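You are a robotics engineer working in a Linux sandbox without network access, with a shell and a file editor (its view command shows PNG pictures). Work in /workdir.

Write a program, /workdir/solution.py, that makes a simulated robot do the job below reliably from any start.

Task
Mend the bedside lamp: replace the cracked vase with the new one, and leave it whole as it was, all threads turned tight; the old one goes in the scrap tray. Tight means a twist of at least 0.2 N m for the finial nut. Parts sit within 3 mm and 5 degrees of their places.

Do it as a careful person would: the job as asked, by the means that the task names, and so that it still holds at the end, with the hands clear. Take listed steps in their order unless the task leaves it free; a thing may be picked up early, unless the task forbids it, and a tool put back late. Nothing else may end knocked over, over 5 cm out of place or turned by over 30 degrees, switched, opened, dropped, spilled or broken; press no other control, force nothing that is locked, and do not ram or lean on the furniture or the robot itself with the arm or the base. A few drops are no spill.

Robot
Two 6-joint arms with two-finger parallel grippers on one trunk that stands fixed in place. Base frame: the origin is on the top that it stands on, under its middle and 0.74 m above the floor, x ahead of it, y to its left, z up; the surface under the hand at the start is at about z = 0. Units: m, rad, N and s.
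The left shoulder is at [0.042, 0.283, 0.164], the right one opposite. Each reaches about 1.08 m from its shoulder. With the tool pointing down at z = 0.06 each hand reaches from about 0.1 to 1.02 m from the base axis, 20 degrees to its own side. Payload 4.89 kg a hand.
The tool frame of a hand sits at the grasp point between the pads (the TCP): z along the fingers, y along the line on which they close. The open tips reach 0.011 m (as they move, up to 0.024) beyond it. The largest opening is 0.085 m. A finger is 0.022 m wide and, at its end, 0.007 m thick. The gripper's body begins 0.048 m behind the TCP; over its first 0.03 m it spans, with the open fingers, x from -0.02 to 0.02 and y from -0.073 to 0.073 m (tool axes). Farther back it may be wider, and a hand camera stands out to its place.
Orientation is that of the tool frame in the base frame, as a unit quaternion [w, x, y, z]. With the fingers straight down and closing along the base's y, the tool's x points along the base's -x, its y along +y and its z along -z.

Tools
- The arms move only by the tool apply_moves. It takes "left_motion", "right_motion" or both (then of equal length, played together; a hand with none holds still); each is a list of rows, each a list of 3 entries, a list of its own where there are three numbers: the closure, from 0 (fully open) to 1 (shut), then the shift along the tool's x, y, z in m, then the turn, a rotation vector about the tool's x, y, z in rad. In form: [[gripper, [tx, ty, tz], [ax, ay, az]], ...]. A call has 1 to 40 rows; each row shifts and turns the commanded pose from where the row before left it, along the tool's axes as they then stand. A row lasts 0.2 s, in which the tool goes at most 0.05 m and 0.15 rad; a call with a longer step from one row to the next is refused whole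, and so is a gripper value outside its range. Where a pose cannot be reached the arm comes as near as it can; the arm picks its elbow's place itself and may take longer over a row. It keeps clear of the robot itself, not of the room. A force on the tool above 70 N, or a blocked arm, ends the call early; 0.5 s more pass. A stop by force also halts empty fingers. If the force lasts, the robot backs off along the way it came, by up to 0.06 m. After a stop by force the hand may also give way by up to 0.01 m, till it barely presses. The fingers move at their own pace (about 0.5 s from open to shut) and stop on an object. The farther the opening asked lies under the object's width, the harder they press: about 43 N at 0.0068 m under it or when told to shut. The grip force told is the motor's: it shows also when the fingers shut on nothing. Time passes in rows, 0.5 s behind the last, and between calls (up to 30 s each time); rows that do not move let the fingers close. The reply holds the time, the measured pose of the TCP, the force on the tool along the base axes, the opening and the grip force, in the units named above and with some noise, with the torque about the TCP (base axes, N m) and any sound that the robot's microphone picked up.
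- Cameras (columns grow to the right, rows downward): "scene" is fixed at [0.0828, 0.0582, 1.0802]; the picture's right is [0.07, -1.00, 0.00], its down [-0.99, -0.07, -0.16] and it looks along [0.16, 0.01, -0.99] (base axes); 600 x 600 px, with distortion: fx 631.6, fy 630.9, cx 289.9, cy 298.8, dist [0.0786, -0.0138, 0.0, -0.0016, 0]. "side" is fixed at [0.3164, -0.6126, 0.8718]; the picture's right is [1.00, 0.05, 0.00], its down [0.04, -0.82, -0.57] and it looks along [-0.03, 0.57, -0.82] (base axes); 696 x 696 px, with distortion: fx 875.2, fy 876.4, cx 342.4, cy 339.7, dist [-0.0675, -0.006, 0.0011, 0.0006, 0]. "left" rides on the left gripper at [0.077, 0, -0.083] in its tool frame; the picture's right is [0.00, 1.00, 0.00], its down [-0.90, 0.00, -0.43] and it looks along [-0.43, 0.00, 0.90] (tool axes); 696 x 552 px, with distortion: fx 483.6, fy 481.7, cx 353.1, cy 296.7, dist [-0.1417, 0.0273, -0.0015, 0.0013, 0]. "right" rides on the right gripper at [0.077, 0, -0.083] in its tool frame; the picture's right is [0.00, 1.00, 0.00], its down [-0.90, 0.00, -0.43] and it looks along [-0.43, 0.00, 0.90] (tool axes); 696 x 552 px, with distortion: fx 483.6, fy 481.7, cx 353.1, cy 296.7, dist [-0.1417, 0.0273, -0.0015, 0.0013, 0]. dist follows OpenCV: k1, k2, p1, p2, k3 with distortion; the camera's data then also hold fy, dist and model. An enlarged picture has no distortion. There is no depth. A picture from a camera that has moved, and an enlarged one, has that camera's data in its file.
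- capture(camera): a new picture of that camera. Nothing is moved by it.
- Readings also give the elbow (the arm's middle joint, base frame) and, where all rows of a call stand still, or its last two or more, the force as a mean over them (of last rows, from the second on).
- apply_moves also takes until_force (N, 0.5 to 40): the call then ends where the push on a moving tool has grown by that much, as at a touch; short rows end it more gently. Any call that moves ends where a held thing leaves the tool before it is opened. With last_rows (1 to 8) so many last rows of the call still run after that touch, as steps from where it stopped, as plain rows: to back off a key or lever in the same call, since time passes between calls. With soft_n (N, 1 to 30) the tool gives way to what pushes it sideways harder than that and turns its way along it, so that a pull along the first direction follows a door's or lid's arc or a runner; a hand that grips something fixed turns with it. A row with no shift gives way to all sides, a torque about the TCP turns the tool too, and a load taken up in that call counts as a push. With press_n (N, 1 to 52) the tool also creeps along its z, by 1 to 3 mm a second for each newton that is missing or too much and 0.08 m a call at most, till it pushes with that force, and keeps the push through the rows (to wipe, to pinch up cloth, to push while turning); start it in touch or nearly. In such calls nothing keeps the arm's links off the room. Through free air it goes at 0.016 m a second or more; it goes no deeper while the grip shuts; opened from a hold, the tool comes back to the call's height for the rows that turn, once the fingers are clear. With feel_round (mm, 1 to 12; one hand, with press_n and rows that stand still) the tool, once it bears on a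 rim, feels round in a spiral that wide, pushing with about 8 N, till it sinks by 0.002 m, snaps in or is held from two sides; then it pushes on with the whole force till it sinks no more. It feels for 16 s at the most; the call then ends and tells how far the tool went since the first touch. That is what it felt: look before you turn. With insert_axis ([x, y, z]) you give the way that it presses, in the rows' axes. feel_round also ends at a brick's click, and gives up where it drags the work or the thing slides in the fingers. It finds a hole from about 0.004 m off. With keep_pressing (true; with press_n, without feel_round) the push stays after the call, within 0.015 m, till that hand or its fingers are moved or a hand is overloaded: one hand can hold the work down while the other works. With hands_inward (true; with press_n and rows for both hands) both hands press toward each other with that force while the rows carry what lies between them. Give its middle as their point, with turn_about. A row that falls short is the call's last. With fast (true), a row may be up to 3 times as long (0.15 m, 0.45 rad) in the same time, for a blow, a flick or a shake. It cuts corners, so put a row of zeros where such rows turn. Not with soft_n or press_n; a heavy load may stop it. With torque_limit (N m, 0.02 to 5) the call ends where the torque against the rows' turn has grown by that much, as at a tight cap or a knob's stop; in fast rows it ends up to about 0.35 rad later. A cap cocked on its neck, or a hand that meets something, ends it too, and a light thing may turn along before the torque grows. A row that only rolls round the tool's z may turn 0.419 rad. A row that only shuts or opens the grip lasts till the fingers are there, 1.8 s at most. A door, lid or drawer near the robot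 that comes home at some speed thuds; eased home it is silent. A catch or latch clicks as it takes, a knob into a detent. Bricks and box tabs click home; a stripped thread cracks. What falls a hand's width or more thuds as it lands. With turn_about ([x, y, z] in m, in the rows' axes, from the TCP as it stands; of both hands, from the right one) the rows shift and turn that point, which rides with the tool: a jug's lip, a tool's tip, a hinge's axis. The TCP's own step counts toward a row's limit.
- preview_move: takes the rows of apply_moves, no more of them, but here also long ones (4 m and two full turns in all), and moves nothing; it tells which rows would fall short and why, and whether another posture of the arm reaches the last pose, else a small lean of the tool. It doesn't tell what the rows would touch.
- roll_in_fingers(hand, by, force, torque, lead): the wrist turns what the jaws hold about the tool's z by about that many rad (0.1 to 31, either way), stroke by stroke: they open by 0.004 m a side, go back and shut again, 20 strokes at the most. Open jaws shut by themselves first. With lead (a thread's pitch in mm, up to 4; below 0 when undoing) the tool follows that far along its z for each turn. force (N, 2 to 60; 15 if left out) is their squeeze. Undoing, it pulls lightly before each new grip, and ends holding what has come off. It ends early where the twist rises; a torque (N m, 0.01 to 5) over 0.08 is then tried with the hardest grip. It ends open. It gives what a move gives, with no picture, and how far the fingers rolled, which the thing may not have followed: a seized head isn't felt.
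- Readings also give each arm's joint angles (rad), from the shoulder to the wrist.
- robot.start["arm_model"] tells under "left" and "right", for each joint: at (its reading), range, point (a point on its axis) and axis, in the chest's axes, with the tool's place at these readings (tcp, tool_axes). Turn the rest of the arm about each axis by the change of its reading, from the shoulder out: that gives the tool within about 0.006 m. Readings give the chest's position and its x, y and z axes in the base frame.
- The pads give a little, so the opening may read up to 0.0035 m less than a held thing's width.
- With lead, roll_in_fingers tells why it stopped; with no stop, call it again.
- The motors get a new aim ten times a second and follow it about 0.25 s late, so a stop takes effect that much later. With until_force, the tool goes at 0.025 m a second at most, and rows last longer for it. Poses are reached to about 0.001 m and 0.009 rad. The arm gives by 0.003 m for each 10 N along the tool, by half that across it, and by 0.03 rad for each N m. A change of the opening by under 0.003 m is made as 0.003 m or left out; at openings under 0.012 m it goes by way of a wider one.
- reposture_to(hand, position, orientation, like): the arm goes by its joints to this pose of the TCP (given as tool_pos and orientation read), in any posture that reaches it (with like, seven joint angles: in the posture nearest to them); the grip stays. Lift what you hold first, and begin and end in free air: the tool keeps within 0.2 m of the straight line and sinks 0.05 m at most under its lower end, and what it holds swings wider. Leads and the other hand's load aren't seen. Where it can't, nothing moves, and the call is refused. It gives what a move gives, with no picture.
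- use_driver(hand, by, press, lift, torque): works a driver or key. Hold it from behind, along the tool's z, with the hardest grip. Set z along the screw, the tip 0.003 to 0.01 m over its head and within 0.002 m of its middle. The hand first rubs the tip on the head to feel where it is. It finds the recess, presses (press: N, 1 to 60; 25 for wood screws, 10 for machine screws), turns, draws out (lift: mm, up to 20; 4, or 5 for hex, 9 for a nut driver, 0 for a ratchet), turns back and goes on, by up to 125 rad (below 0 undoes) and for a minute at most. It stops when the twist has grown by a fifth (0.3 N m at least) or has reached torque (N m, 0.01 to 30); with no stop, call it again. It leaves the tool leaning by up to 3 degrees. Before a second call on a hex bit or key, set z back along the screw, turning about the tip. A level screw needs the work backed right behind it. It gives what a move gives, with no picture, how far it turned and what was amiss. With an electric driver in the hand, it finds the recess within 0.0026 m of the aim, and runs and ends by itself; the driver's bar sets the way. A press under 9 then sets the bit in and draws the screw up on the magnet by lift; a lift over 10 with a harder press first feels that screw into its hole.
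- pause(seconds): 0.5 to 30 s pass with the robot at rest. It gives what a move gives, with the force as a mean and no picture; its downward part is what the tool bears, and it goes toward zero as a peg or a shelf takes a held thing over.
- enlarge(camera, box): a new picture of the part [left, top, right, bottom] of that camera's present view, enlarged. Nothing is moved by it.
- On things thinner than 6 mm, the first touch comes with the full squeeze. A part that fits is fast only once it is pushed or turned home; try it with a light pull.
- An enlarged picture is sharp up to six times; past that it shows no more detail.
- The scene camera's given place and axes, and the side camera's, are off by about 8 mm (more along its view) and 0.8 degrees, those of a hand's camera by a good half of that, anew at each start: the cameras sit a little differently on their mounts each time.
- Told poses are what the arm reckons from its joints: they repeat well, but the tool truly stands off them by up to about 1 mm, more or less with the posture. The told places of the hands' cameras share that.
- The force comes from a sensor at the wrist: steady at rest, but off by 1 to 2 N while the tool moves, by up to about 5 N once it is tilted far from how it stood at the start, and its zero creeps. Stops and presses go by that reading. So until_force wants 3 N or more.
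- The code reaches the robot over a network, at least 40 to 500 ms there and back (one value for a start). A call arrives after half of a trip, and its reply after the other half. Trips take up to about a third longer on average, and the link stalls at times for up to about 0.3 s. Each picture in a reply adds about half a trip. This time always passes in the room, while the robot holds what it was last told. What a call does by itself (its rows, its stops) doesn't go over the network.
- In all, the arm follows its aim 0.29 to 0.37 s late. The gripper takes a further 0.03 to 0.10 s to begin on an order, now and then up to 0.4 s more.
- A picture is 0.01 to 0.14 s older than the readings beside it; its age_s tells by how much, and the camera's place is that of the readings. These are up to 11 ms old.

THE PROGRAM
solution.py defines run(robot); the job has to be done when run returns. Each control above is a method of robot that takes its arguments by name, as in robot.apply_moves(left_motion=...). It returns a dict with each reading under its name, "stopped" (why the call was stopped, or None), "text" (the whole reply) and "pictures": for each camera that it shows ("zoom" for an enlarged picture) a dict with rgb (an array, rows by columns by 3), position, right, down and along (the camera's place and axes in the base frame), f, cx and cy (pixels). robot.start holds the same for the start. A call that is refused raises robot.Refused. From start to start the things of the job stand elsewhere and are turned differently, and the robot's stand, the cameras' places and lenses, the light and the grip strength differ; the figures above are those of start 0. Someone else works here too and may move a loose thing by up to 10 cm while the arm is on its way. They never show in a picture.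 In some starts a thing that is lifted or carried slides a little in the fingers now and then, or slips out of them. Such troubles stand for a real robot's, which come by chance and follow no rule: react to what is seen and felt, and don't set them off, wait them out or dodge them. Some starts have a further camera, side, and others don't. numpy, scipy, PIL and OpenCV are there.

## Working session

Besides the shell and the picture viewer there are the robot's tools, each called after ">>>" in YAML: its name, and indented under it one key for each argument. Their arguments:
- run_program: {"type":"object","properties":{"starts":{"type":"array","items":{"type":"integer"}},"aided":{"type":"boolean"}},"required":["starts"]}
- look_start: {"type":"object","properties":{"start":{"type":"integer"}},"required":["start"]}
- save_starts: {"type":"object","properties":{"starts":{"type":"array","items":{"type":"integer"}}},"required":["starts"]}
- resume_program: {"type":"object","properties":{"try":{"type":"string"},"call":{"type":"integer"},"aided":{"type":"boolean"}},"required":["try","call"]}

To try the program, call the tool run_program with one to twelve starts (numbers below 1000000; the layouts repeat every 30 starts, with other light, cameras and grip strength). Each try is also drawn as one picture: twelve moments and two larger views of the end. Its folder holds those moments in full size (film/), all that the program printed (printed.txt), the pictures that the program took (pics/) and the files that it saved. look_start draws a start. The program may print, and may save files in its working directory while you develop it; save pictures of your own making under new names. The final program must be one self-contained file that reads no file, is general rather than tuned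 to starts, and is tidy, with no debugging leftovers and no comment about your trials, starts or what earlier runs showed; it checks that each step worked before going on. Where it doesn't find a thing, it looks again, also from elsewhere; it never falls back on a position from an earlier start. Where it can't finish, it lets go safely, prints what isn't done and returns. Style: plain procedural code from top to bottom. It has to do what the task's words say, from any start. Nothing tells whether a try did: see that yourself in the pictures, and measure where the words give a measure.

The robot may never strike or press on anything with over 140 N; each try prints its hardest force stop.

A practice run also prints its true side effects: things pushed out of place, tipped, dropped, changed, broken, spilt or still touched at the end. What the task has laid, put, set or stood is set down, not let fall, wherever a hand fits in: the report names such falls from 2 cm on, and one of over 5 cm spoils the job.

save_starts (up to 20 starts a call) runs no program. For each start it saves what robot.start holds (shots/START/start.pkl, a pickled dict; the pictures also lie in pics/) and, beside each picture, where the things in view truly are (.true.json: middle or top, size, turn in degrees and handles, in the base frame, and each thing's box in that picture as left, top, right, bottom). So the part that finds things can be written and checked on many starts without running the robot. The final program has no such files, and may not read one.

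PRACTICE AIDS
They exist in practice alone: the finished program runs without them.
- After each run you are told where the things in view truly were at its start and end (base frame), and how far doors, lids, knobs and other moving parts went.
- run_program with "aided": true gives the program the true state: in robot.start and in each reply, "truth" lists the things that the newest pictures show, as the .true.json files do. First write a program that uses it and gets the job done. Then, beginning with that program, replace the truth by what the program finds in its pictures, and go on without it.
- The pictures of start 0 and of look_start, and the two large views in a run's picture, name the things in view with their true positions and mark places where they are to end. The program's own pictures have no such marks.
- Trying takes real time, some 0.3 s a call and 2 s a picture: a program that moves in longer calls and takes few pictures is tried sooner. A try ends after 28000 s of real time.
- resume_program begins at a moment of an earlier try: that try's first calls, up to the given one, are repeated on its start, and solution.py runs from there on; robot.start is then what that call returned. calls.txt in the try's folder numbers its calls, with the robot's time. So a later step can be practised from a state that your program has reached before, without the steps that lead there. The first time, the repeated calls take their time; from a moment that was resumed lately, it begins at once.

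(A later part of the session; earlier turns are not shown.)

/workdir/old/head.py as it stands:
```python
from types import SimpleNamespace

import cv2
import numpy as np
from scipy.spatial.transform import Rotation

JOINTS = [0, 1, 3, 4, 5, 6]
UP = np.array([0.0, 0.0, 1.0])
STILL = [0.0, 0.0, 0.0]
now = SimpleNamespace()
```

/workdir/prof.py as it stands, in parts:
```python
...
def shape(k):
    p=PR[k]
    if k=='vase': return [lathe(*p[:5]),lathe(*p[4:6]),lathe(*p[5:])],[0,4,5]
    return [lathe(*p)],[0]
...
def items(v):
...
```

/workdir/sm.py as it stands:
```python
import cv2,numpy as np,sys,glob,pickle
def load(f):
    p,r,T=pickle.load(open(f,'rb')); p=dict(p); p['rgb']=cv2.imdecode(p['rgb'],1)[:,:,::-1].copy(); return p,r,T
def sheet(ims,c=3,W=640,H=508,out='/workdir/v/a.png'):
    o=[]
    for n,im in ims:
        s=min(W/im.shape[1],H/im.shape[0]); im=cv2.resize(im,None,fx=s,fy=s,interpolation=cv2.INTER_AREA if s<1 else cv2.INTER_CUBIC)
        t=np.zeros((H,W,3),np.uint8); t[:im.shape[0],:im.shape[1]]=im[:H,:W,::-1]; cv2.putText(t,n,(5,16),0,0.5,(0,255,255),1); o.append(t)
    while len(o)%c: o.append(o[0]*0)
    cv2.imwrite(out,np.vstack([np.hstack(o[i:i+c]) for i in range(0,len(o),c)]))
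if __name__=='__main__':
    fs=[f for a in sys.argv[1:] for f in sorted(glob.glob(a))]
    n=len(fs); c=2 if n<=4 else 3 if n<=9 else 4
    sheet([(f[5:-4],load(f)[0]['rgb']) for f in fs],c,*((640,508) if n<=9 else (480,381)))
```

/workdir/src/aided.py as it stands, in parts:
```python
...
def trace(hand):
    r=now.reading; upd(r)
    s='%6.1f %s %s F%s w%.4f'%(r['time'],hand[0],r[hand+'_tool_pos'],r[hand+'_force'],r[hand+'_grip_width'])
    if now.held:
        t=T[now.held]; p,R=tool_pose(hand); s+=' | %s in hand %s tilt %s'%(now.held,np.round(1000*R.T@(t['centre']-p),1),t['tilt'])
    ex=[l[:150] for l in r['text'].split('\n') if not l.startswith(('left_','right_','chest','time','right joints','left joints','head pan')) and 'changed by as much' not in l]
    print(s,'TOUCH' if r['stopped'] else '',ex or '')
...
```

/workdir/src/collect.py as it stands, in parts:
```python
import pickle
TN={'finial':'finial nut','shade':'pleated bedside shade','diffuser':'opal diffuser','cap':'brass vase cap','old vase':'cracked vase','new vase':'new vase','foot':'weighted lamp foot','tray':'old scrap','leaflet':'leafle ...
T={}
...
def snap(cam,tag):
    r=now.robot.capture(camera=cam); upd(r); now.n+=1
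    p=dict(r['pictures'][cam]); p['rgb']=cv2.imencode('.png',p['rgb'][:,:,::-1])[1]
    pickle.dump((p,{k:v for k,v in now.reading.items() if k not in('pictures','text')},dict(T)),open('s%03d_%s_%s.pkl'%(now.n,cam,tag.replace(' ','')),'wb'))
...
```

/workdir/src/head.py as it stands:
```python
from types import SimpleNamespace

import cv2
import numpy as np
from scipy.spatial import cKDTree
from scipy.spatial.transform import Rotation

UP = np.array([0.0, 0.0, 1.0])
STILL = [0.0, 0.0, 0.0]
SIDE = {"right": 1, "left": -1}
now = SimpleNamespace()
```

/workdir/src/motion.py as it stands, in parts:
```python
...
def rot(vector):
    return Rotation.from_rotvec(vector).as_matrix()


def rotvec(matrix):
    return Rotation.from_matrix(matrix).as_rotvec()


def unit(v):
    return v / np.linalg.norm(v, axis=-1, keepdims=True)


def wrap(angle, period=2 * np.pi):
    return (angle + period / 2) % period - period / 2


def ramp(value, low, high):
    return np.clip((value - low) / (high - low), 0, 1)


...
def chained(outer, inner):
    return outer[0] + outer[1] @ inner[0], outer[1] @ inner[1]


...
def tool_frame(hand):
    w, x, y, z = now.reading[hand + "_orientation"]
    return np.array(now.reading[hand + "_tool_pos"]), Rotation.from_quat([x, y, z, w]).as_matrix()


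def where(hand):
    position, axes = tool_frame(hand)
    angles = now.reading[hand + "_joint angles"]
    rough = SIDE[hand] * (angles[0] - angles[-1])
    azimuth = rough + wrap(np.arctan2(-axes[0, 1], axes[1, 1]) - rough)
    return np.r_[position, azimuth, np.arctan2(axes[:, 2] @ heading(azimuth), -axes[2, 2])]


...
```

>>> run_program:
  starts: [13,14,15,16,17,18,19,20]
  aided: true

```text
start 13: the program ran to its end; ended at 37 s after 31 calls; force stops 0; side effects: none; picture: runs/014_start13/film.png
truly, at the start (base frame, m): new vase middle [0.26, 0.239, 0.043], turned 126.0 degrees; opal diffuser middle [0.275, 0.1, 0.158], turned -90.0 degrees; pleated bedside shade middle [0.275, 0.1, 0.161], turned -90.0 degrees; finial nut middle [0.275, 0.1, 0.224], turned -90.0 degrees; cracked vase middle [0.275, 0.1, 0.067], turned -90.0 degrees; old scrap top [0.39, -0.225, 0.004], turned -95.0 degrees; leaflet middle [0.535, 0.126, 0.133], turned -76.0 degrees; scrap tray middle [0.39, -0.225, 0.015], turned -95.0 degrees
truly, at the end (base frame, m): new vase middle [0.26, 0.239, 0.043], turned 126.0 degrees; opal diffuser middle [0.275, 0.1, 0.158], turned -90.0 degrees; pleated bedside shade middle [0.275, 0.1, 0.161], turned -90.0 degrees; finial nut middle [0.275, 0.1, 0.224], turned -90.0 degrees; cracked vase middle [0.275, 0.1, 0.067], turned -90.0 degrees; old scrap top [0.39, -0.225, 0.004], turned -95.0 degrees; weighted lamp foot middle [0.275, 0.1, 0.109], turned -90.0 degrees; leaflet middle [0.535, 0.126, 0.133], turned -76.0 degrees; scrap tray middle [0.39, -0.225, 0.015], turned -95.0 degrees
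unreachable [ 0.3  0.2  0.5  0.6 -0.4]

start 14: the program ran to its end; ended at 41 s after 31 calls; force stops 0; side effects: none; picture: runs/014_start14/film.png
truly, at the start (base frame, m): new vase middle [0.178, 0.206, 0.043], turned -145.0 degrees; opal diffuser middle [0.275, 0.05, 0.158], turned -90.0 degrees; pleated bedside shade middle [0.275, 0.05, 0.161], turned -90.0 degrees; finial nut middle [0.275, 0.05, 0.224], turned -90.0 degrees; cracked vase middle [0.275, 0.05, 0.067], turned -90.0 degrees; old scrap top [0.315, -0.182, 0.004], turned -123.0 degrees; leaflet middle [0.565, 0.016, 0.133], turned -98.0 degrees; scrap tray middle [0.315, -0.182, 0.015], turned -123.0 degrees
truly, at the end (base frame, m): new vase middle [0.178, 0.206, 0.043], turned -145.0 degrees; opal diffuser middle [0.275, 0.05, 0.158], turned -90.0 degrees; pleated bedside shade middle [0.275, 0.05, 0.161], turned -90.0 degrees; finial nut middle [0.275, 0.05, 0.224], turned -90.0 degrees; cracked vase middle [0.275, 0.05, 0.067], turned -90.0 degrees; old scrap top [0.315, -0.182, 0.004], turned -123.0 degrees; weighted lamp foot middle [0.275, 0.05, 0.109], turned -90.0 degrees; scrap tray middle [0.315, -0.182, 0.015], turned -123.0 degrees; leaflet middle [0.565, 0.016, 0.133], turned -98.0 degrees
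unreachable [ 0.3  0.2  0.5  0.6 -0.4]

start 15: the program ran to its end; ended at 45 s after 31 calls; force stops 0; side effects: none; picture: runs/014_start15/film.png
truly, at the start (base frame, m): new vase middle [0.248, 0.228, 0.043], turned 86.0 degrees; brass vase cap middle [0.275, 0.1, 0.116], turned -90.0 degrees; opal diffuser middle [0.275, 0.1, 0.158], turned -90.0 degrees; pleated bedside shade middle [0.275, 0.1, 0.161], turned -90.0 degrees; finial nut middle [0.275, 0.1, 0.224], turned -90.0 degrees; cracked vase middle [0.275, 0.1, 0.067], turned -90.0 degrees; old scrap top [0.255, -0.164, 0.004], turned -60.0 degrees; leaflet middle [0.564, 0.109, 0.133], turned -85.0 degrees
truly, at the end (base frame, m): new vase middle [0.248, 0.228, 0.043], turned 86.0 degrees; opal diffuser middle [0.275, 0.1, 0.158], turned -90.0 degrees; pleated bedside shade middle [0.275, 0.1, 0.161], turned -90.0 degrees; finial nut middle [0.275, 0.1, 0.224], turned -90.0 degrees; cracked vase middle [0.275, 0.1, 0.067], turned -90.0 degrees; old scrap top [0.255, -0.164, 0.004], turned -60.0 degrees; weighted lamp foot middle [0.275, 0.1, 0.109], turned -90.0 degrees; scrap tray middle [0.255, -0.164, 0.015], turned -60.0 degrees; leaflet middle [0.564, 0.109, 0.133], turned -85.0 degrees
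unreachable [ 0.3  0.2  0.5  0.6 -0.4]

start 16: the program ran to its end; ended at 36 s after 31 calls; force stops 0; side effects: none; picture: runs/014_start16/film.png
truly, at the start (base frame, m): new vase middle [0.141, 0.214, 0.043], turned 99.0 degrees; opal diffuser middle [0.275, 0.1, 0.158], turned -90.0 degrees; pleated bedside shade middle [0.275, 0.1, 0.161], turned -90.0 degrees; finial nut middle [0.275, 0.1, 0.224], turned -90.0 degrees; cracked vase middle [0.275, 0.1, 0.067], turned -90.0 degrees; old scrap top [0.288, -0.148, 0.004], turned -87.0 degrees; leaflet middle [0.491, 0.021, 0.133], turned -88.0 degrees; weighted lamp foot middle [0.275, 0.1, 0.109], turned -90.0 degrees; scrap tray middle [0.288, -0.148, 0.015], turned -87.0 degrees
truly, at the end (base frame, m): new vase middle [0.141, 0.214, 0.043], turned 99.0 degrees; opal diffuser middle [0.275, 0.1, 0.158], turned -90.0 degrees; pleated bedside shade middle [0.275, 0.1, 0.161], turned -90.0 degrees; finial nut middle [0.275, 0.1, 0.224], turned -90.0 degrees; cracked vase middle [0.275, 0.1, 0.067], turned -90.0 degrees; old scrap top [0.288, -0.148, 0.004], turned -87.0 degrees; weighted lamp foot middle [0.275, 0.1, 0.109], turned -90.0 degrees; leaflet middle [0.491, 0.021, 0.133], turned -88.0 degrees; scrap tray middle [0.288, -0.148, 0.015], turned -87.0 degrees
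unreachable [ 0.3  0.2  0.5  0.6 -0.4]

start 17: the program ran to its end; ended at 37 s after 31 calls; force stops 0; side effects: none; picture: runs/014_start17/film.png
truly, at the start (base frame, m): new vase middle [0.255, 0.227, 0.043], turned -142.0 degrees; brass vase cap middle [0.275, 0.1, 0.116], turned -90.0 degrees; opal diffuser middle [0.275, 0.1, 0.158], turned -90.0 degrees; pleated bedside shade middle [0.275, 0.1, 0.161], turned -90.0 degrees; finial nut middle [0.275, 0.1, 0.224], turned -90.0 degrees; cracked vase middle [0.275, 0.1, 0.067], turned -90.0 degrees; old scrap top [0.353, -0.204, 0.004], turned -94.0 degrees; leaflet middle [0.528, 0.148, 0.133], turned -90.0 degrees
truly, at the end (base frame, m): new vase middle [0.255, 0.227, 0.043], turned -142.0 degrees; opal diffuser middle [0.275, 0.1, 0.158], turned -90.0 degrees; pleated bedside shade middle [0.275, 0.1, 0.161], turned -90.0 degrees; finial nut middle [0.275, 0.1, 0.224], turned -90.0 degrees; cracked vase middle [0.275, 0.1, 0.067], turned -90.0 degrees; old scrap top [0.353, -0.204, 0.004], turned -94.0 degrees; weighted lamp foot middle [0.275, 0.1, 0.109], turned -90.0 degrees; leaflet middle [0.528, 0.148, 0.133], turned -90.0 degrees; scrap tray middle [0.353, -0.204, 0.015], turned -94.0 degrees
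unreachable [ 0.3  0.2  0.5  0.6 -0.4]

start 18: the program ran to its end; ended at 43 s after 31 calls; force stops 0; side effects: none; picture: runs/014_start18/film.png
truly, at the start (base frame, m): new vase middle [0.176, 0.193, 0.043], turned -137.0 degrees; opal diffuser middle [0.325, 0.1, 0.158], turned -90.0 degrees; pleated bedside shade middle [0.325, 0.1, 0.161], turned -90.0 degrees; finial nut middle [0.325, 0.1, 0.224], turned -90.0 degrees; cracked vase middle [0.325, 0.1, 0.067], turned -90.0 degrees; old scrap top [0.367, -0.214, 0.004], turned -56.0 degrees; leaflet middle [0.568, 0.128, 0.133], turned -101.0 degrees; scrap tray middle [0.367, -0.214, 0.015], turned -56.0 degrees; weighted lamp foot middle [0.325, 0.1, 0.109], turned -90.0 degrees
truly, at the end (base frame, m): new vase middle [0.176, 0.193, 0.043], turned -137.0 degrees; opal diffuser middle [0.325, 0.1, 0.158], turned -90.0 degrees; pleated bedside shade middle [0.325, 0.1, 0.161], turned -90.0 degrees; finial nut middle [0.325, 0.1, 0.224], turned -90.0 degrees; cracked vase middle [0.325, 0.1, 0.067], turned -90.0 degrees; old scrap top [0.367, -0.214, 0.004], turned -56.0 degrees; weighted lamp foot middle [0.325, 0.1, 0.109], turned -90.0 degrees; leaflet middle [0.568, 0.128, 0.133], turned -101.0 degrees; scrap tray middle [0.367, -0.214, 0.015], turned -56.0 degrees
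unreachable [ 0.3  0.2  0.5  0.6 -0.4]

start 19: the program ran to its end; ended at 37 s after 31 calls; force stops 0; side effects: none; picture: runs/014_start19/film.png
truly, at the start (base frame, m): new vase middle [0.394, 0.014, 0.043], turned 61.0 degrees; brass vase cap middle [0.275, 0.0, 0.116], turned -90.0 degrees; opal diffuser middle [0.275, 0.0, 0.158], turned -90.0 degrees; pleated bedside shade middle [0.275, 0.0, 0.161], turned -90.0 degrees; finial nut middle [0.275, 0.0, 0.224], turned -90.0 degrees; cracked vase middle [0.275, 0.0, 0.067], turned -90.0 degrees; old scrap top [0.409, -0.284, 0.004], turned -94.0 degrees; leaflet middle [0.565, 0.065, 0.133], turned -90.0 degrees; weighted lamp foot middle [0.275, 0.0, 0.109], turned -90.0 degrees
truly, at the end (base frame, m): new vase middle [0.394, 0.014, 0.043], turned 61.0 degrees; brass vase cap middle [0.275, 0.0, 0.116], turned -90.0 degrees; opal diffuser middle [0.275, 0.0, 0.158], turned -90.0 degrees; pleated bedside shade middle [0.275, 0.0, 0.161], turned -90.0 degrees; finial nut middle [0.275, 0.0, 0.224], turned -90.0 degrees; cracked vase middle [0.275, 0.0, 0.067], turned -90.0 degrees; old scrap top [0.409, -0.284, 0.004], turned -94.0 degrees; weighted lamp foot middle [0.275, 0.0, 0.109], turned -90.0 degrees; leaflet middle [0.565, 0.065, 0.133], turned -90.0 degrees; scrap tray middle [0.409, -0.284, 0.015], turned -94.0 degrees
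unreachable [ 0.3  0.2  0.5  0.6 -0.4]

start 20: the program ran to its end; ended at 38 s after 31 calls; force stops 0; side effects: none; picture: runs/014_start20/film.png
truly, at the start (base frame, m): new vase middle [0.228, 0.226, 0.043], turned -22.0 degrees; opal diffuser middle [0.275, 0.1, 0.158], turned -90.0 degrees; pleated bedside shade middle [0.275, 0.1, 0.161], turned -90.0 degrees; finial nut middle [0.275, 0.1, 0.224], turned -90.0 degrees; old scrap top [0.257, -0.205, 0.004], turned -82.0 degrees; leaflet middle [0.567, 0.2, 0.133], turned -85.0 degrees
truly, at the end (base frame, m): new vase middle [0.228, 0.226, 0.043], turned -22.0 degrees; opal diffuser middle [0.275, 0.1, 0.158], turned -90.0 degrees; pleated bedside shade middle [0.275, 0.1, 0.161], turned -90.0 degrees; finial nut middle [0.275, 0.1, 0.224], turned -90.0 degrees; old scrap top [0.257, -0.205, 0.004], turned -82.0 degrees; weighted lamp foot middle [0.275, 0.1, 0.109], turned -90.0 degrees; scrap tray middle [0.257, -0.205, 0.015], turned -82.0 degrees; leaflet middle [0.567, 0.2, 0.133], turned -85.0 degrees
unreachable [ 0.3  0.2  0.5  0.6 -0.4]
```

```bash
cd /workdir && python3 sm.py 'runs/014_start13/s00[1248]*' 'runs/014_start16/s00[1249]*' 'runs/014_start19/s00[124]*' 'runs/014_start20/s002*'
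```

```text
(no output)
```

View /workdir/v/a.png

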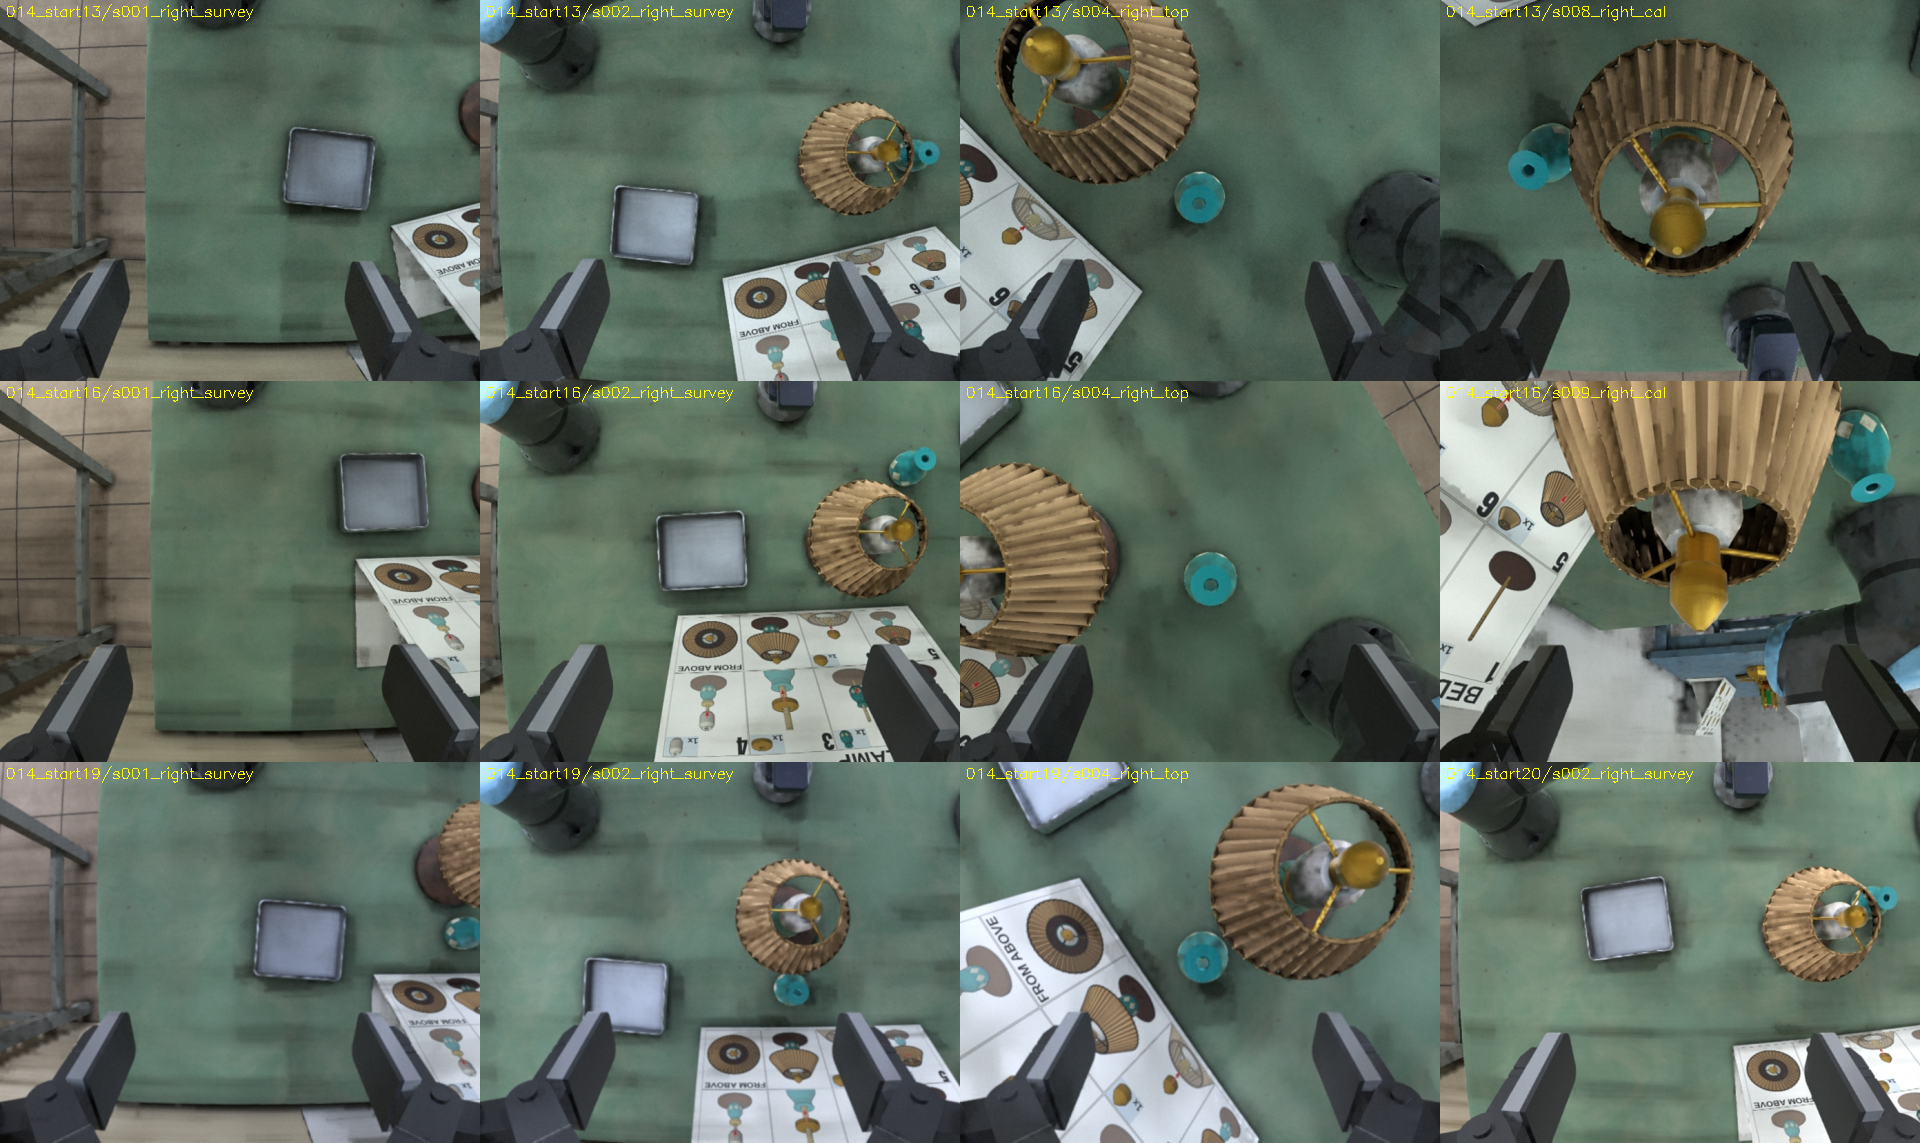

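```bash
cd /workdir && cat > src/shapes.py <<'E'


# ---------------------------------------------------------------- the things

def lathe(*profile):
    """A convex piece as rings of points, turned from (radius, height) pairs in mm."""
    angles = np.linspace(0, 2 * np.pi, 48, endpoint=False)
    return np.array([np.c_[r * np.cos(angles), r * np.sin(angles), np.full(48, h)] for r, h in profile]) / 1000


def loft(*profile):
    """A convex piece as rings of points, from rectangles given as (half length, half width, height) in mm."""
    square = np.linspace([(1, 1), (-1, 1), (-1, -1), (1, -1)], [(-1, 1), (-1, -1), (1, -1), (1, 1)], 24, False, axis=1)
    return np.array([np.c_[square.reshape(-1, 2) * (x, y), np.full(96, h)] for x, y, h in profile]) / 1000


VASE = [lathe((16.5, 0), (26, 12), (27.8, 32), (26.8, 47.5), (16.2, 68)), lathe((16, 79.5), (18.8, 85))]
SHAPES = {
    "foot": [lathe((65.6, 0), (65.8, 11.3), (54.5, 19.8), (15, 24)), lathe((4.6, 24), (4.7, 218))],
    "old vase": VASE,
    "new vase": VASE,
    "cap": [lathe((20.5, 0), (21, 8.8), (11, 14))],
    "diffuser": [lathe((16.2, 0), (24.1, 14.1), (24.1, 55.9), (16.2, 70))],
    "shade": [lathe((86.5, 2.7), (48.4, 82)), lathe((11.3, 80), (11.4, 96))],
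    "finial": [lathe((11.5, 0), (13, 4), (13.5, 15.5), (9.7, 21.7), (1.5, 30))],
    "tray": [loft((75, 65, 0), (75, 65, 30))],
    "leaflet": [loft((96, 210, 0), (1, 210, 265))],
}
MATERIAL = {"foot": "tan", "old vase": "teal", "new vase": "teal", "cap": "brass", "diffuser": "grey", "shade": "tan",
            "finial": "brass", "tray": "grey", "leaflet": "grey"}
SEAT = {"old vase": 0.024, "new vase": 0.024, "cap": 0.109, "diffuser": 0.123, "shade": 0.113, "finial": 0.209}
ROD_TOP = 0.219
E
cat > src/see.py <<'E'


# ---------------------------------------------------------------- pictures

def placed(pieces, pose):
    return [piece.reshape(-1, 3) @ pose[1].T + pose[0] for piece in pieces]


def finger_pieces(hand):
    """Convex pieces that enclose the fingers and their links."""
    half = now.reading[hand + "_grip_width"] / 2
    tip = 0.0255 - 7 * half * half
    sections = [(0.012, half - 0.001, half + 0.012, tip), (0.012, half - 0.001, half + 0.012, tip - 0.04),
                (0.02, 0.01, 0.075, -0.05)]
    corners = [[(x, y, z) for x in (-wide, wide) for y in (inner, outer)] for wide, inner, outer, z in sections]
    pieces = [np.array(corners[k:k + 2]) * (1, side, 1) for k in (0, 1) for side in (-1, 1)]
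    return placed(pieces, tool_frame(hand))


def as_view(picture, hand):
    """A picture as colour ratios against the table's green, which shadows and the camera's cast leave alone."""
    logs = np.log(cv2.GaussianBlur(picture["rgb"].astype(np.float32), (0, 0), 0.8) + 6)
    colour = np.dstack([logs[..., 0] - logs[..., 1], logs[..., 2] - logs[..., 1], logs[..., 1]])
    ratios = colour[::4, ::4, :2].reshape(-1, 2)
    green = now.green.get(hand, np.array([-0.2, -0.17]))
    for radius in (0.07, 0.07) if hand in now.green else (0.17, 0.12, 0.07):
        near = np.linalg.norm(ratios - green, axis=1) < radius
        if near.mean() > 0.1:
            green = np.median(ratios[near], axis=0)
    now.green.setdefault(hand, green)
    colour[..., :2] -= green
    axes = Rotation.from_matrix(np.c_[picture["right"], picture["down"], picture["along"]]).as_matrix()
    return SimpleNamespace(colour=colour, focal=(picture["f"], picture["fy"]), middle=(picture["cx"], picture["cy"]),
                           dist=picture["dist"], hand=hand, told=(picture["position"], axes), fingers=finger_pieces(hand))


def look(hand):
    return as_view(now.robot.capture(camera=hand)["pictures"][hand], hand)


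def camera_frame(view):
    mount = now.mount[view.hand]
    return chained(view.told, (mount[:3], rot(mount[3:])))


def rays(view, points):
    """Points in the camera's undistorted image coordinates."""
    position, axes = camera_frame(view)
    local = (points - position) @ axes
    return (local[..., :2] / np.maximum(local[..., 2:], 0.005)).astype(np.float32)


def pixels(view, points):
    x, y = np.moveaxis(np.clip(rays(view, points), -1.3, 1.3), -1, 0)
    k1, k2, p1, p2, k3 = view.dist
    r2 = x * x + y * y
    scale = 1 + r2 * (k1 + r2 * (k2 + r2 * k3))
    u = x * scale + 2 * p1 * x * y + p2 * (r2 + 2 * x * x)
    v = y * scale + p1 * (r2 + 2 * y * y) + 2 * p2 * x * y
    return view.focal[0] * u + view.middle[0], view.focal[1] * v + view.middle[1]


def covered(view, points, pieces):
    """Which points lie within the outline of one of the convex pieces."""
    flat = rays(view, points)
    result = np.zeros(flat.shape[:-1], bool)
    for piece in pieces:
        hull = cv2.convexHull(rays(view, piece))[:, 0]
        near = ((flat > hull.min(0)) & (flat < hull.max(0))).all(-1) & ~result
        inward = (np.roll(hull, -1, 0) - hull)[:, ::-1] * (-1, 1)
        result[near] = (flat[near] @ inward.T > (inward * hull).sum(1)).all(-1)
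    return result


def colours(view, points, covers=()):
    """The colours at a two-dimensional array of points, and which of the points the camera has in sight."""
    u, v = pixels(view, points)
    height, width = view.colour.shape[:2]
    shown = (u > 1) & (u < width - 2) & (v > 1) & (v < height - 2)
    shown[shown] = ~covered(view, points[shown], [*view.fingers, *covers])
    return cv2.remap(view.colour, u.astype(np.float32), v.astype(np.float32), cv2.INTER_LINEAR), shown


def likeness(colour, material):
    """How much colours look like a material, from 0 to 1."""
    red, blue = colour[..., 0], colour[..., 1]
    if material == "table":
        return ramp(np.hypot(red, blue), 0.17, 0.09)
    if material == "teal":
        return ramp(blue - red, 0.15, 0.35) * ramp(red, 0.0, -0.15)
    if material == "brass":
        return ramp(red - blue, 0.5, 0.8) * ramp(blue, -0.1, -0.3)
    if material == "tan":
        return ramp(red, 0.25, 0.38) * ramp(red - blue, 0.25, 0.4)
    return ramp(red + blue, 0.12, 0.24) * ramp(np.abs(red - blue), 0.4, 0.25)


# ---------------------------------------------------------------- fitting shapes to pictures

def outline(view, pieces):
    """Points along the outlines of the convex pieces as this camera sees them, with their outward normals."""
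    eye = camera_frame(view)[0]
    points, normals = [], []
    for piece in pieces:
        corners = piece[cv2.convexHull(rays(view, piece), returnPoints=False)[:, 0]]
        sides = np.roll(corners, -1, 0) - corners
        lengths = np.linalg.norm(np.cross(sides, unit(corners - eye)), axis=1) + 1e-9
        ends = np.cumsum(lengths)
        places = np.linspace(0, ends[-1], int(250 * np.sqrt(ends[-1])), endpoint=False)
        side = np.searchsorted(ends, places)
        points.append(corners[side] + sides[side] * (1 - (ends[side] - places) / lengths[side])[:, None])
        normals.append(unit(np.cross(sides[side], points[-1] - eye)))
    return np.vstack(points), np.vstack(normals)


def edges(view, points, normals, reach, covers):
    """How far out along each normal the picture's edge lies, how much to trust that, and whether it is in sight."""
    reach = np.maximum(reach, 0.01 * np.linalg.norm(points - camera_frame(view)[0], axis=1))
    offsets = np.linspace(-1.25, 1.25, 41)
    colour, shown = colours(view, points[:, None] + (normals * reach[:, None])[:, None] * offsets[:, None], covers)
    sums = np.cumsum(np.dstack([colour * [1, 1, 0.3], likeness(colour, "table"), shown]), axis=1)
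    means = (sums[:, 4:] - sums[:, :-4]) / 4
    inside, outside, middles = means[:, :-5], means[:, 5:], offsets[5:-4] - 0.0 * 0.0625
    step = np.linalg.norm((outside - inside)[..., :3], axis=2) * (np.minimum(inside, outside)[..., 4] > 0.9)
    best = np.argmax(np.sqrt(step) * (1.5 + outside[..., 3] - inside[..., 3]) * (1 - 0.4 * middles ** 2), axis=1)
    rows = np.arange(len(points))
    around = np.clip(best[:, None] + np.arange(-3, 4), 1, len(middles) - 2)
    best = around[rows, np.argmax(step[rows[:, None], around], axis=1)]
    before, peak, after = (step[rows, best + k] for k in (-1, 0, 1))
    shift = np.clip((after - before) / (2 * np.maximum(2 * peak - before - after, 1e-6)), -1, 1)
    sighted = shown[:, 16:25].all(1)
    return (middles[best] + shift * 0.0625) * reach, ramp(peak, 0.04, 0.16) * sighted, sighted


def fit(pieces, pose, views, spread, reaches, covers=(), calibrate=False):
    """Shifts and turns a shape till its outline lies on the pictures' edges.

    The spread tells how free each of its six motions is. With calibrate, the camera's mount is solved for as well.
    Gives the pose and the share of the outline in sight that found its edge."""
    spread = np.r_[spread, [0.006 * calibrate] * 3, [0.012 * calibrate] * 3]
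    moved = np.zeros(12)
    for reach in reaches:
        found = []
        for view in views:
            eye, axes = camera_frame(view)
            points, normals = outline(view, placed(pieces, pose))
            slopes = np.c_[normals, np.cross(points - pose[0], normals), -normals @ axes, np.cross(normals, points - eye) @ axes]
            found.append((slopes * spread, *edges(view, points, normals, reach, covers)))
        slopes, gaps, trust, sighted = (np.concatenate(part) for part in zip(*found))
        step = np.zeros(12)
        for scale in reach * np.array([1.0, 0.7, 0.5, 0.35, 0.25, 0.25]):
            weights = trust / (1 + ((gaps - slopes @ step) / scale) ** 2) ** 2 / (3 * scale) ** 2
            step = np.linalg.solve(slopes.T * weights @ slopes + np.eye(12), slopes.T @ (weights * gaps) - moved)
        match = trust[np.abs(gaps - slopes @ step) < 0.6 * reach].sum() / max(sighted.sum(), 30)
        moved += step
        step *= spread
        pose = pose[0] + step[:3], rot(step[3:6]) @ pose[1]
        now.mount[views[0].hand] += step[6:]
    return pose, match


def evidence(name, pose, views, covers=()):
    """How well the colours inside and outside its outline bear out that the thing is there, up to 1."""
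    gains = []
    for view in views:
        points, normals = outline(view, placed(SHAPES[name][:1], pose))
        depths = np.array([-0.007, -0.0035, 0.0035, 0.007])
        colour, shown = colours(view, points[:, None] + normals[:, None] * depths[:, None], covers)
        own = likeness(colour, MATERIAL[name]) - likeness(colour, "table")
        gains += list((own @ -np.sign(depths) / 4)[shown.all(1)])
    return sum(gains) / max(len(gains), 30)


# ---------------------------------------------------------------- finding things

def cells(height):
    xs, ys = np.arange(-0.2, 0.9, CELL), np.arange(-0.9, 0.7, CELL)
    return np.stack(np.meshgrid(xs, ys, [height], indexing="ij"), -1)[:, :, 0]


def chart_table(views):
    """Notes where bare table is to be seen, and how far the table reaches."""
    bare = np.zeros(cells(0).shape[:2], bool)
    for view in views:
        colour, shown = colours(view, cells(0))
        bare |= shown & (likeness(colour, "table") > 0.5)
    bare = cv2.morphologyEx(cv2.medianBlur(bare.astype(np.uint8), 5), cv2.MORPH_OPEN, np.ones((5, 5), np.uint8))
    _, labels, stats, _ = cv2.connectedComponentsWithStats(bare)
    now.bare = (labels == 1 + np.argmax(stats[1:, cv2.CC_STAT_AREA])).astype(np.uint8)
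    now.table = cv2.fillConvexPoly(0 * now.bare, cv2.convexHull(cv2.findNonZero(now.bare)), 1)


def resting(name, place, yaw=0.0, lean=0.0):
    """The pose of a thing that rests on the table with its middle over the place, leaning toward the yaw."""
    axes = rot(yaw * UP) @ rot([0, lean, 0])
    points = np.vstack(placed(SHAPES[name], (np.zeros(3), axes)))
    middle = (points.max(0) + points.min(0)) / 2
    return np.array([place[0] - middle[0], place[1] - middle[1], -points[:, 2].min() * (lean > 0)]), axes


def likely_places(name, views, height, yaws, covers, count):
    """Places and yaws where a patch of the thing's size and colour lies at this height with table round it."""
    grid = cells(height)
    own, table, seen = np.zeros((3, *grid.shape[:2]), np.float32)
    for view in views:
        colour, shown = colours(view, grid, covers)
        shown &= now.table > 0
        own += shown * likeness(colour, MATERIAL[name])
        table += shown * likeness(colour, "table")
        seen += shown
    scores = []
    for yaw in yaws:
        corners = placed(SHAPES[name], (np.zeros(3), rot(yaw * UP)))[0][:, 1::-1] / CELL
        half = int(np.abs(corners).max()) + 8
        inner = cv2.fillConvexPoly(np.zeros((2 * half + 1,) * 2), cv2.convexHull((corners * 0.9 + half).round().astype(np.int32)), 1)
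        ring = cv2.dilate(inner, np.ones((15, 15))) - cv2.dilate(inner, np.ones((5, 5)))
        means = [cv2.filter2D(values, -1, part / part.sum()) / np.maximum(cv2.filter2D(seen, -1, part / part.sum()), 0.5)
                 for values, part in ((own, inner), (table, inner), (table, ring))]
        scores.append(means[0] * (1 + means[2] - means[1]))
    scores, found = np.array(scores), []
    while len(found) < count and scores.max() > 0.2:
        k, i, j = np.unravel_index(np.argmax(scores), scores.shape)
        found.append((grid[i, j], yaws[k]))
        scores[:, np.linalg.norm(grid - grid[i, j], axis=2) < half * CELL] = 0
    return found
E
sed -i 's/ - 0.0 \* 0.0625//' src/see.py
echo 'CELL = 0.004' >> src/head.py
cat > dev.py <<'E'
import pickle,glob,sys,cv2,numpy as np,time
from sm import load,sheet
exec(''.join(open('src/%s.py'%n).read() for n in('head','shapes','motion','see')))
def reset(): now.green={}; now.mount={'right':np.zeros(6),'left':np.zeros(6)}
def V(f):
    p,r,T=load(f); now.reading=r; h='left' if '_left_' in f else 'right'; v=as_view(p,h); v.rgb=p['rgb']; v.T=T; v.f=f; v.tool=tool_frame(h); return v
def draw(v,items,reach=None,z=1,crop=False):
    im=cv2.resize(v.rgb,None,fx=z,fy=z,interpolation=cv2.INTER_CUBIC)
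    def dots(P,c):
        for a,b in zip(*pixels(v,P)): cv2.circle(im,(int(((a+.5)*z-.5)*16),int(((b+.5)*z-.5)*16)),20,c,-1,cv2.LINE_AA,4)
    for n,pose in items:
        P,N=outline(v,placed(SHAPES[n],pose)); dots(P,(255,0,0))
        if reach: g,w,_=edges(v,P,N,reach,()); dots((P+N*g[:,None])[w>.3],(0,255,255))
    if crop:
        u,w=pixels(v,P); x0,x1,y0,y1=[int(max(0,a*z)) for a in (u.min()-20,u.max()+20,w.min()-20,w.max()+20)]; im=im[y0:y1,x0:x1]
    return im
I=np.eye(3)
HT={'finial':.030,'shade':.096,'diffuser':.070,'cap':.014,'old vase':.085,'new vase':.085,'foot':.219,'leaflet':.265}
def tbase(T,n): return np.array(T[n]['centre'])-[0,0,HT[n]/2] if n!='tray' else np.array(T[n]['top'])*[1,1,0]
E
cat > t4.py <<'E'
from dev import *
ims=[]
for s in range(13,21):
    reset(); vs=[V(sorted(glob.glob(f'runs/014_start{s}/s00{k}*.pkl'))[0]) for k in(1,2,4)]; T=vs[-1].T; t0=time.time()
    chart_table(vs); items=[]; cov=[]; out=''
    for n,h,yaws,z in(('shade',.15,[0],.113),('leaflet',0,np.arange(-.8,.81,.08),0),('tray',.015,np.arange(0,np.pi,.15),0),('new vase',.04,[0],0)):
        c=[]
        for p,yaw in likely_places(n,vs,h,yaws,cov,3):
            pose,m=fit(SHAPES[n][:1],(np.r_[p[:2],z],rot(yaw*UP)),vs,[.03,.03,0,0,0,.2*(len(yaws)>1)],[.02,.012,.008,.005],cov)
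            c.append((evidence(n,pose,vs,cov),m,pose))
        if not c: out+=' %s NONE'%n; continue
        c.sort(key=lambda a:-a[0]); pose=c[0][2]; items.append((n,pose)); cov+=placed(SHAPES[n],pose)
        out+=' | %s %s %s'%(n[:4],np.round((pose[0]-tbase(T,n))[:2]*1000).astype(int),' '.join('%.2f/%.2f'%a[:2] for a in c))
        if len(yaws)>1: out+=' yaw%d'%np.degrees(wrap(rotvec(pose[1])[2]-np.radians(T[n]['yaw']),np.pi/2))
    print(s,out,round(time.time()-t0,1))
    if s in(13,16,19): ims+=[('',draw(v,items)) for v in vs]+[('',np.dstack([now.bare*255,now.table*120,now.bare*0]))]
sheet(ims,4,480,381)
E
python3 t4.py
```

```text
13  | shad [-1 -5] 0.86/0.85 | leaf [-4 -6] 0.91/0.81 0.09/0.21 0.04/0.18 yaw-1 | tray [-7 -3] 0.85/0.54 0.35/0.22 0.30/0.17 yaw0 | new  [ 2 -4] 0.74/0.63 0.34/0.30 1.9
14  | shad [2 1] 0.74/0.72 | leaf [-1  2] 0.84/0.69 0.17/0.18 0.04/0.07 yaw0 | tray [3 3] 0.86/0.53 0.48/0.23 0.43/0.17 yaw0 | new  [-1  5] 0.81/0.67 0.38/0.29 0.11/0.10 1.8
15  | shad [-8 -4] 0.68/0.69 0.08/0.26 -0.02/0.09 | leaf [-8  3] 0.88/0.77 0.21/0.17 0.04/0.17 yaw0 | tray [-9  5] 0.87/0.62 0.35/0.19 0.21/0.08 yaw0 | new  [-8 -4] 0.67/0.75 0.37/0.34 0.01/0.14 1.9
16  | shad [-4  5] 0.54/0.56 0.04/0.25 0.03/0.17 | leaf [-2 11] 0.69/0.50 0.24/0.40 0.02/0.17 yaw0 | tray [-4  8] 0.65/0.32 0.34/0.16 -0.08/0.16 yaw0 | new  [-7  2] 0.65/0.62 0.38/0.28 0.02/0.14 1.9
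17  | shad [2 4] 0.71/0.67 0.04/0.21 | leaf [0 6] 0.83/0.68 0.53/0.39 0.06/0.14 yaw0 | tray [1 9] 0.87/0.70 0.32/0.18 0.29/0.11 yaw0 | new  [-2  6] 0.79/0.66 0.30/0.41 1.9
18  | shad [6 0] 0.70/0.75 0.08/0.17 0.00/0.09 | leaf [5 2] 0.95/0.75 0.13/0.08 0.05/0.06 yaw0 | tray [7 3] 0.94/0.55 0.47/0.25 0.26/0.08 yaw0 | new  [1 8] 0.83/0.70 0.31/0.43 1.8
19  | shad [-3 -2] 0.77/0.69 0.02/0.05 | leaf [ -6 -15] 0.63/0.55 0.41/0.32 0.08/0.18 yaw0 | tray [-6  0] 0.81/0.58 0.43/0.15 0.35/0.35 yaw0 | new  [-6  1] 0.76/0.53 0.37/0.27 0.06/0.07 1.9
20  | shad [4 3] 0.83/0.79 0.11/0.18 0.02/0.09 | leaf [7 4] 0.93/0.85 0.10/0.16 0.07/0.04 yaw0 | tray [6 3] 0.90/0.50 0.33/0.16 0.32/0.12 yaw0 | new  [1 6] 0.83/0.66 0.31/0.27 1.9
```

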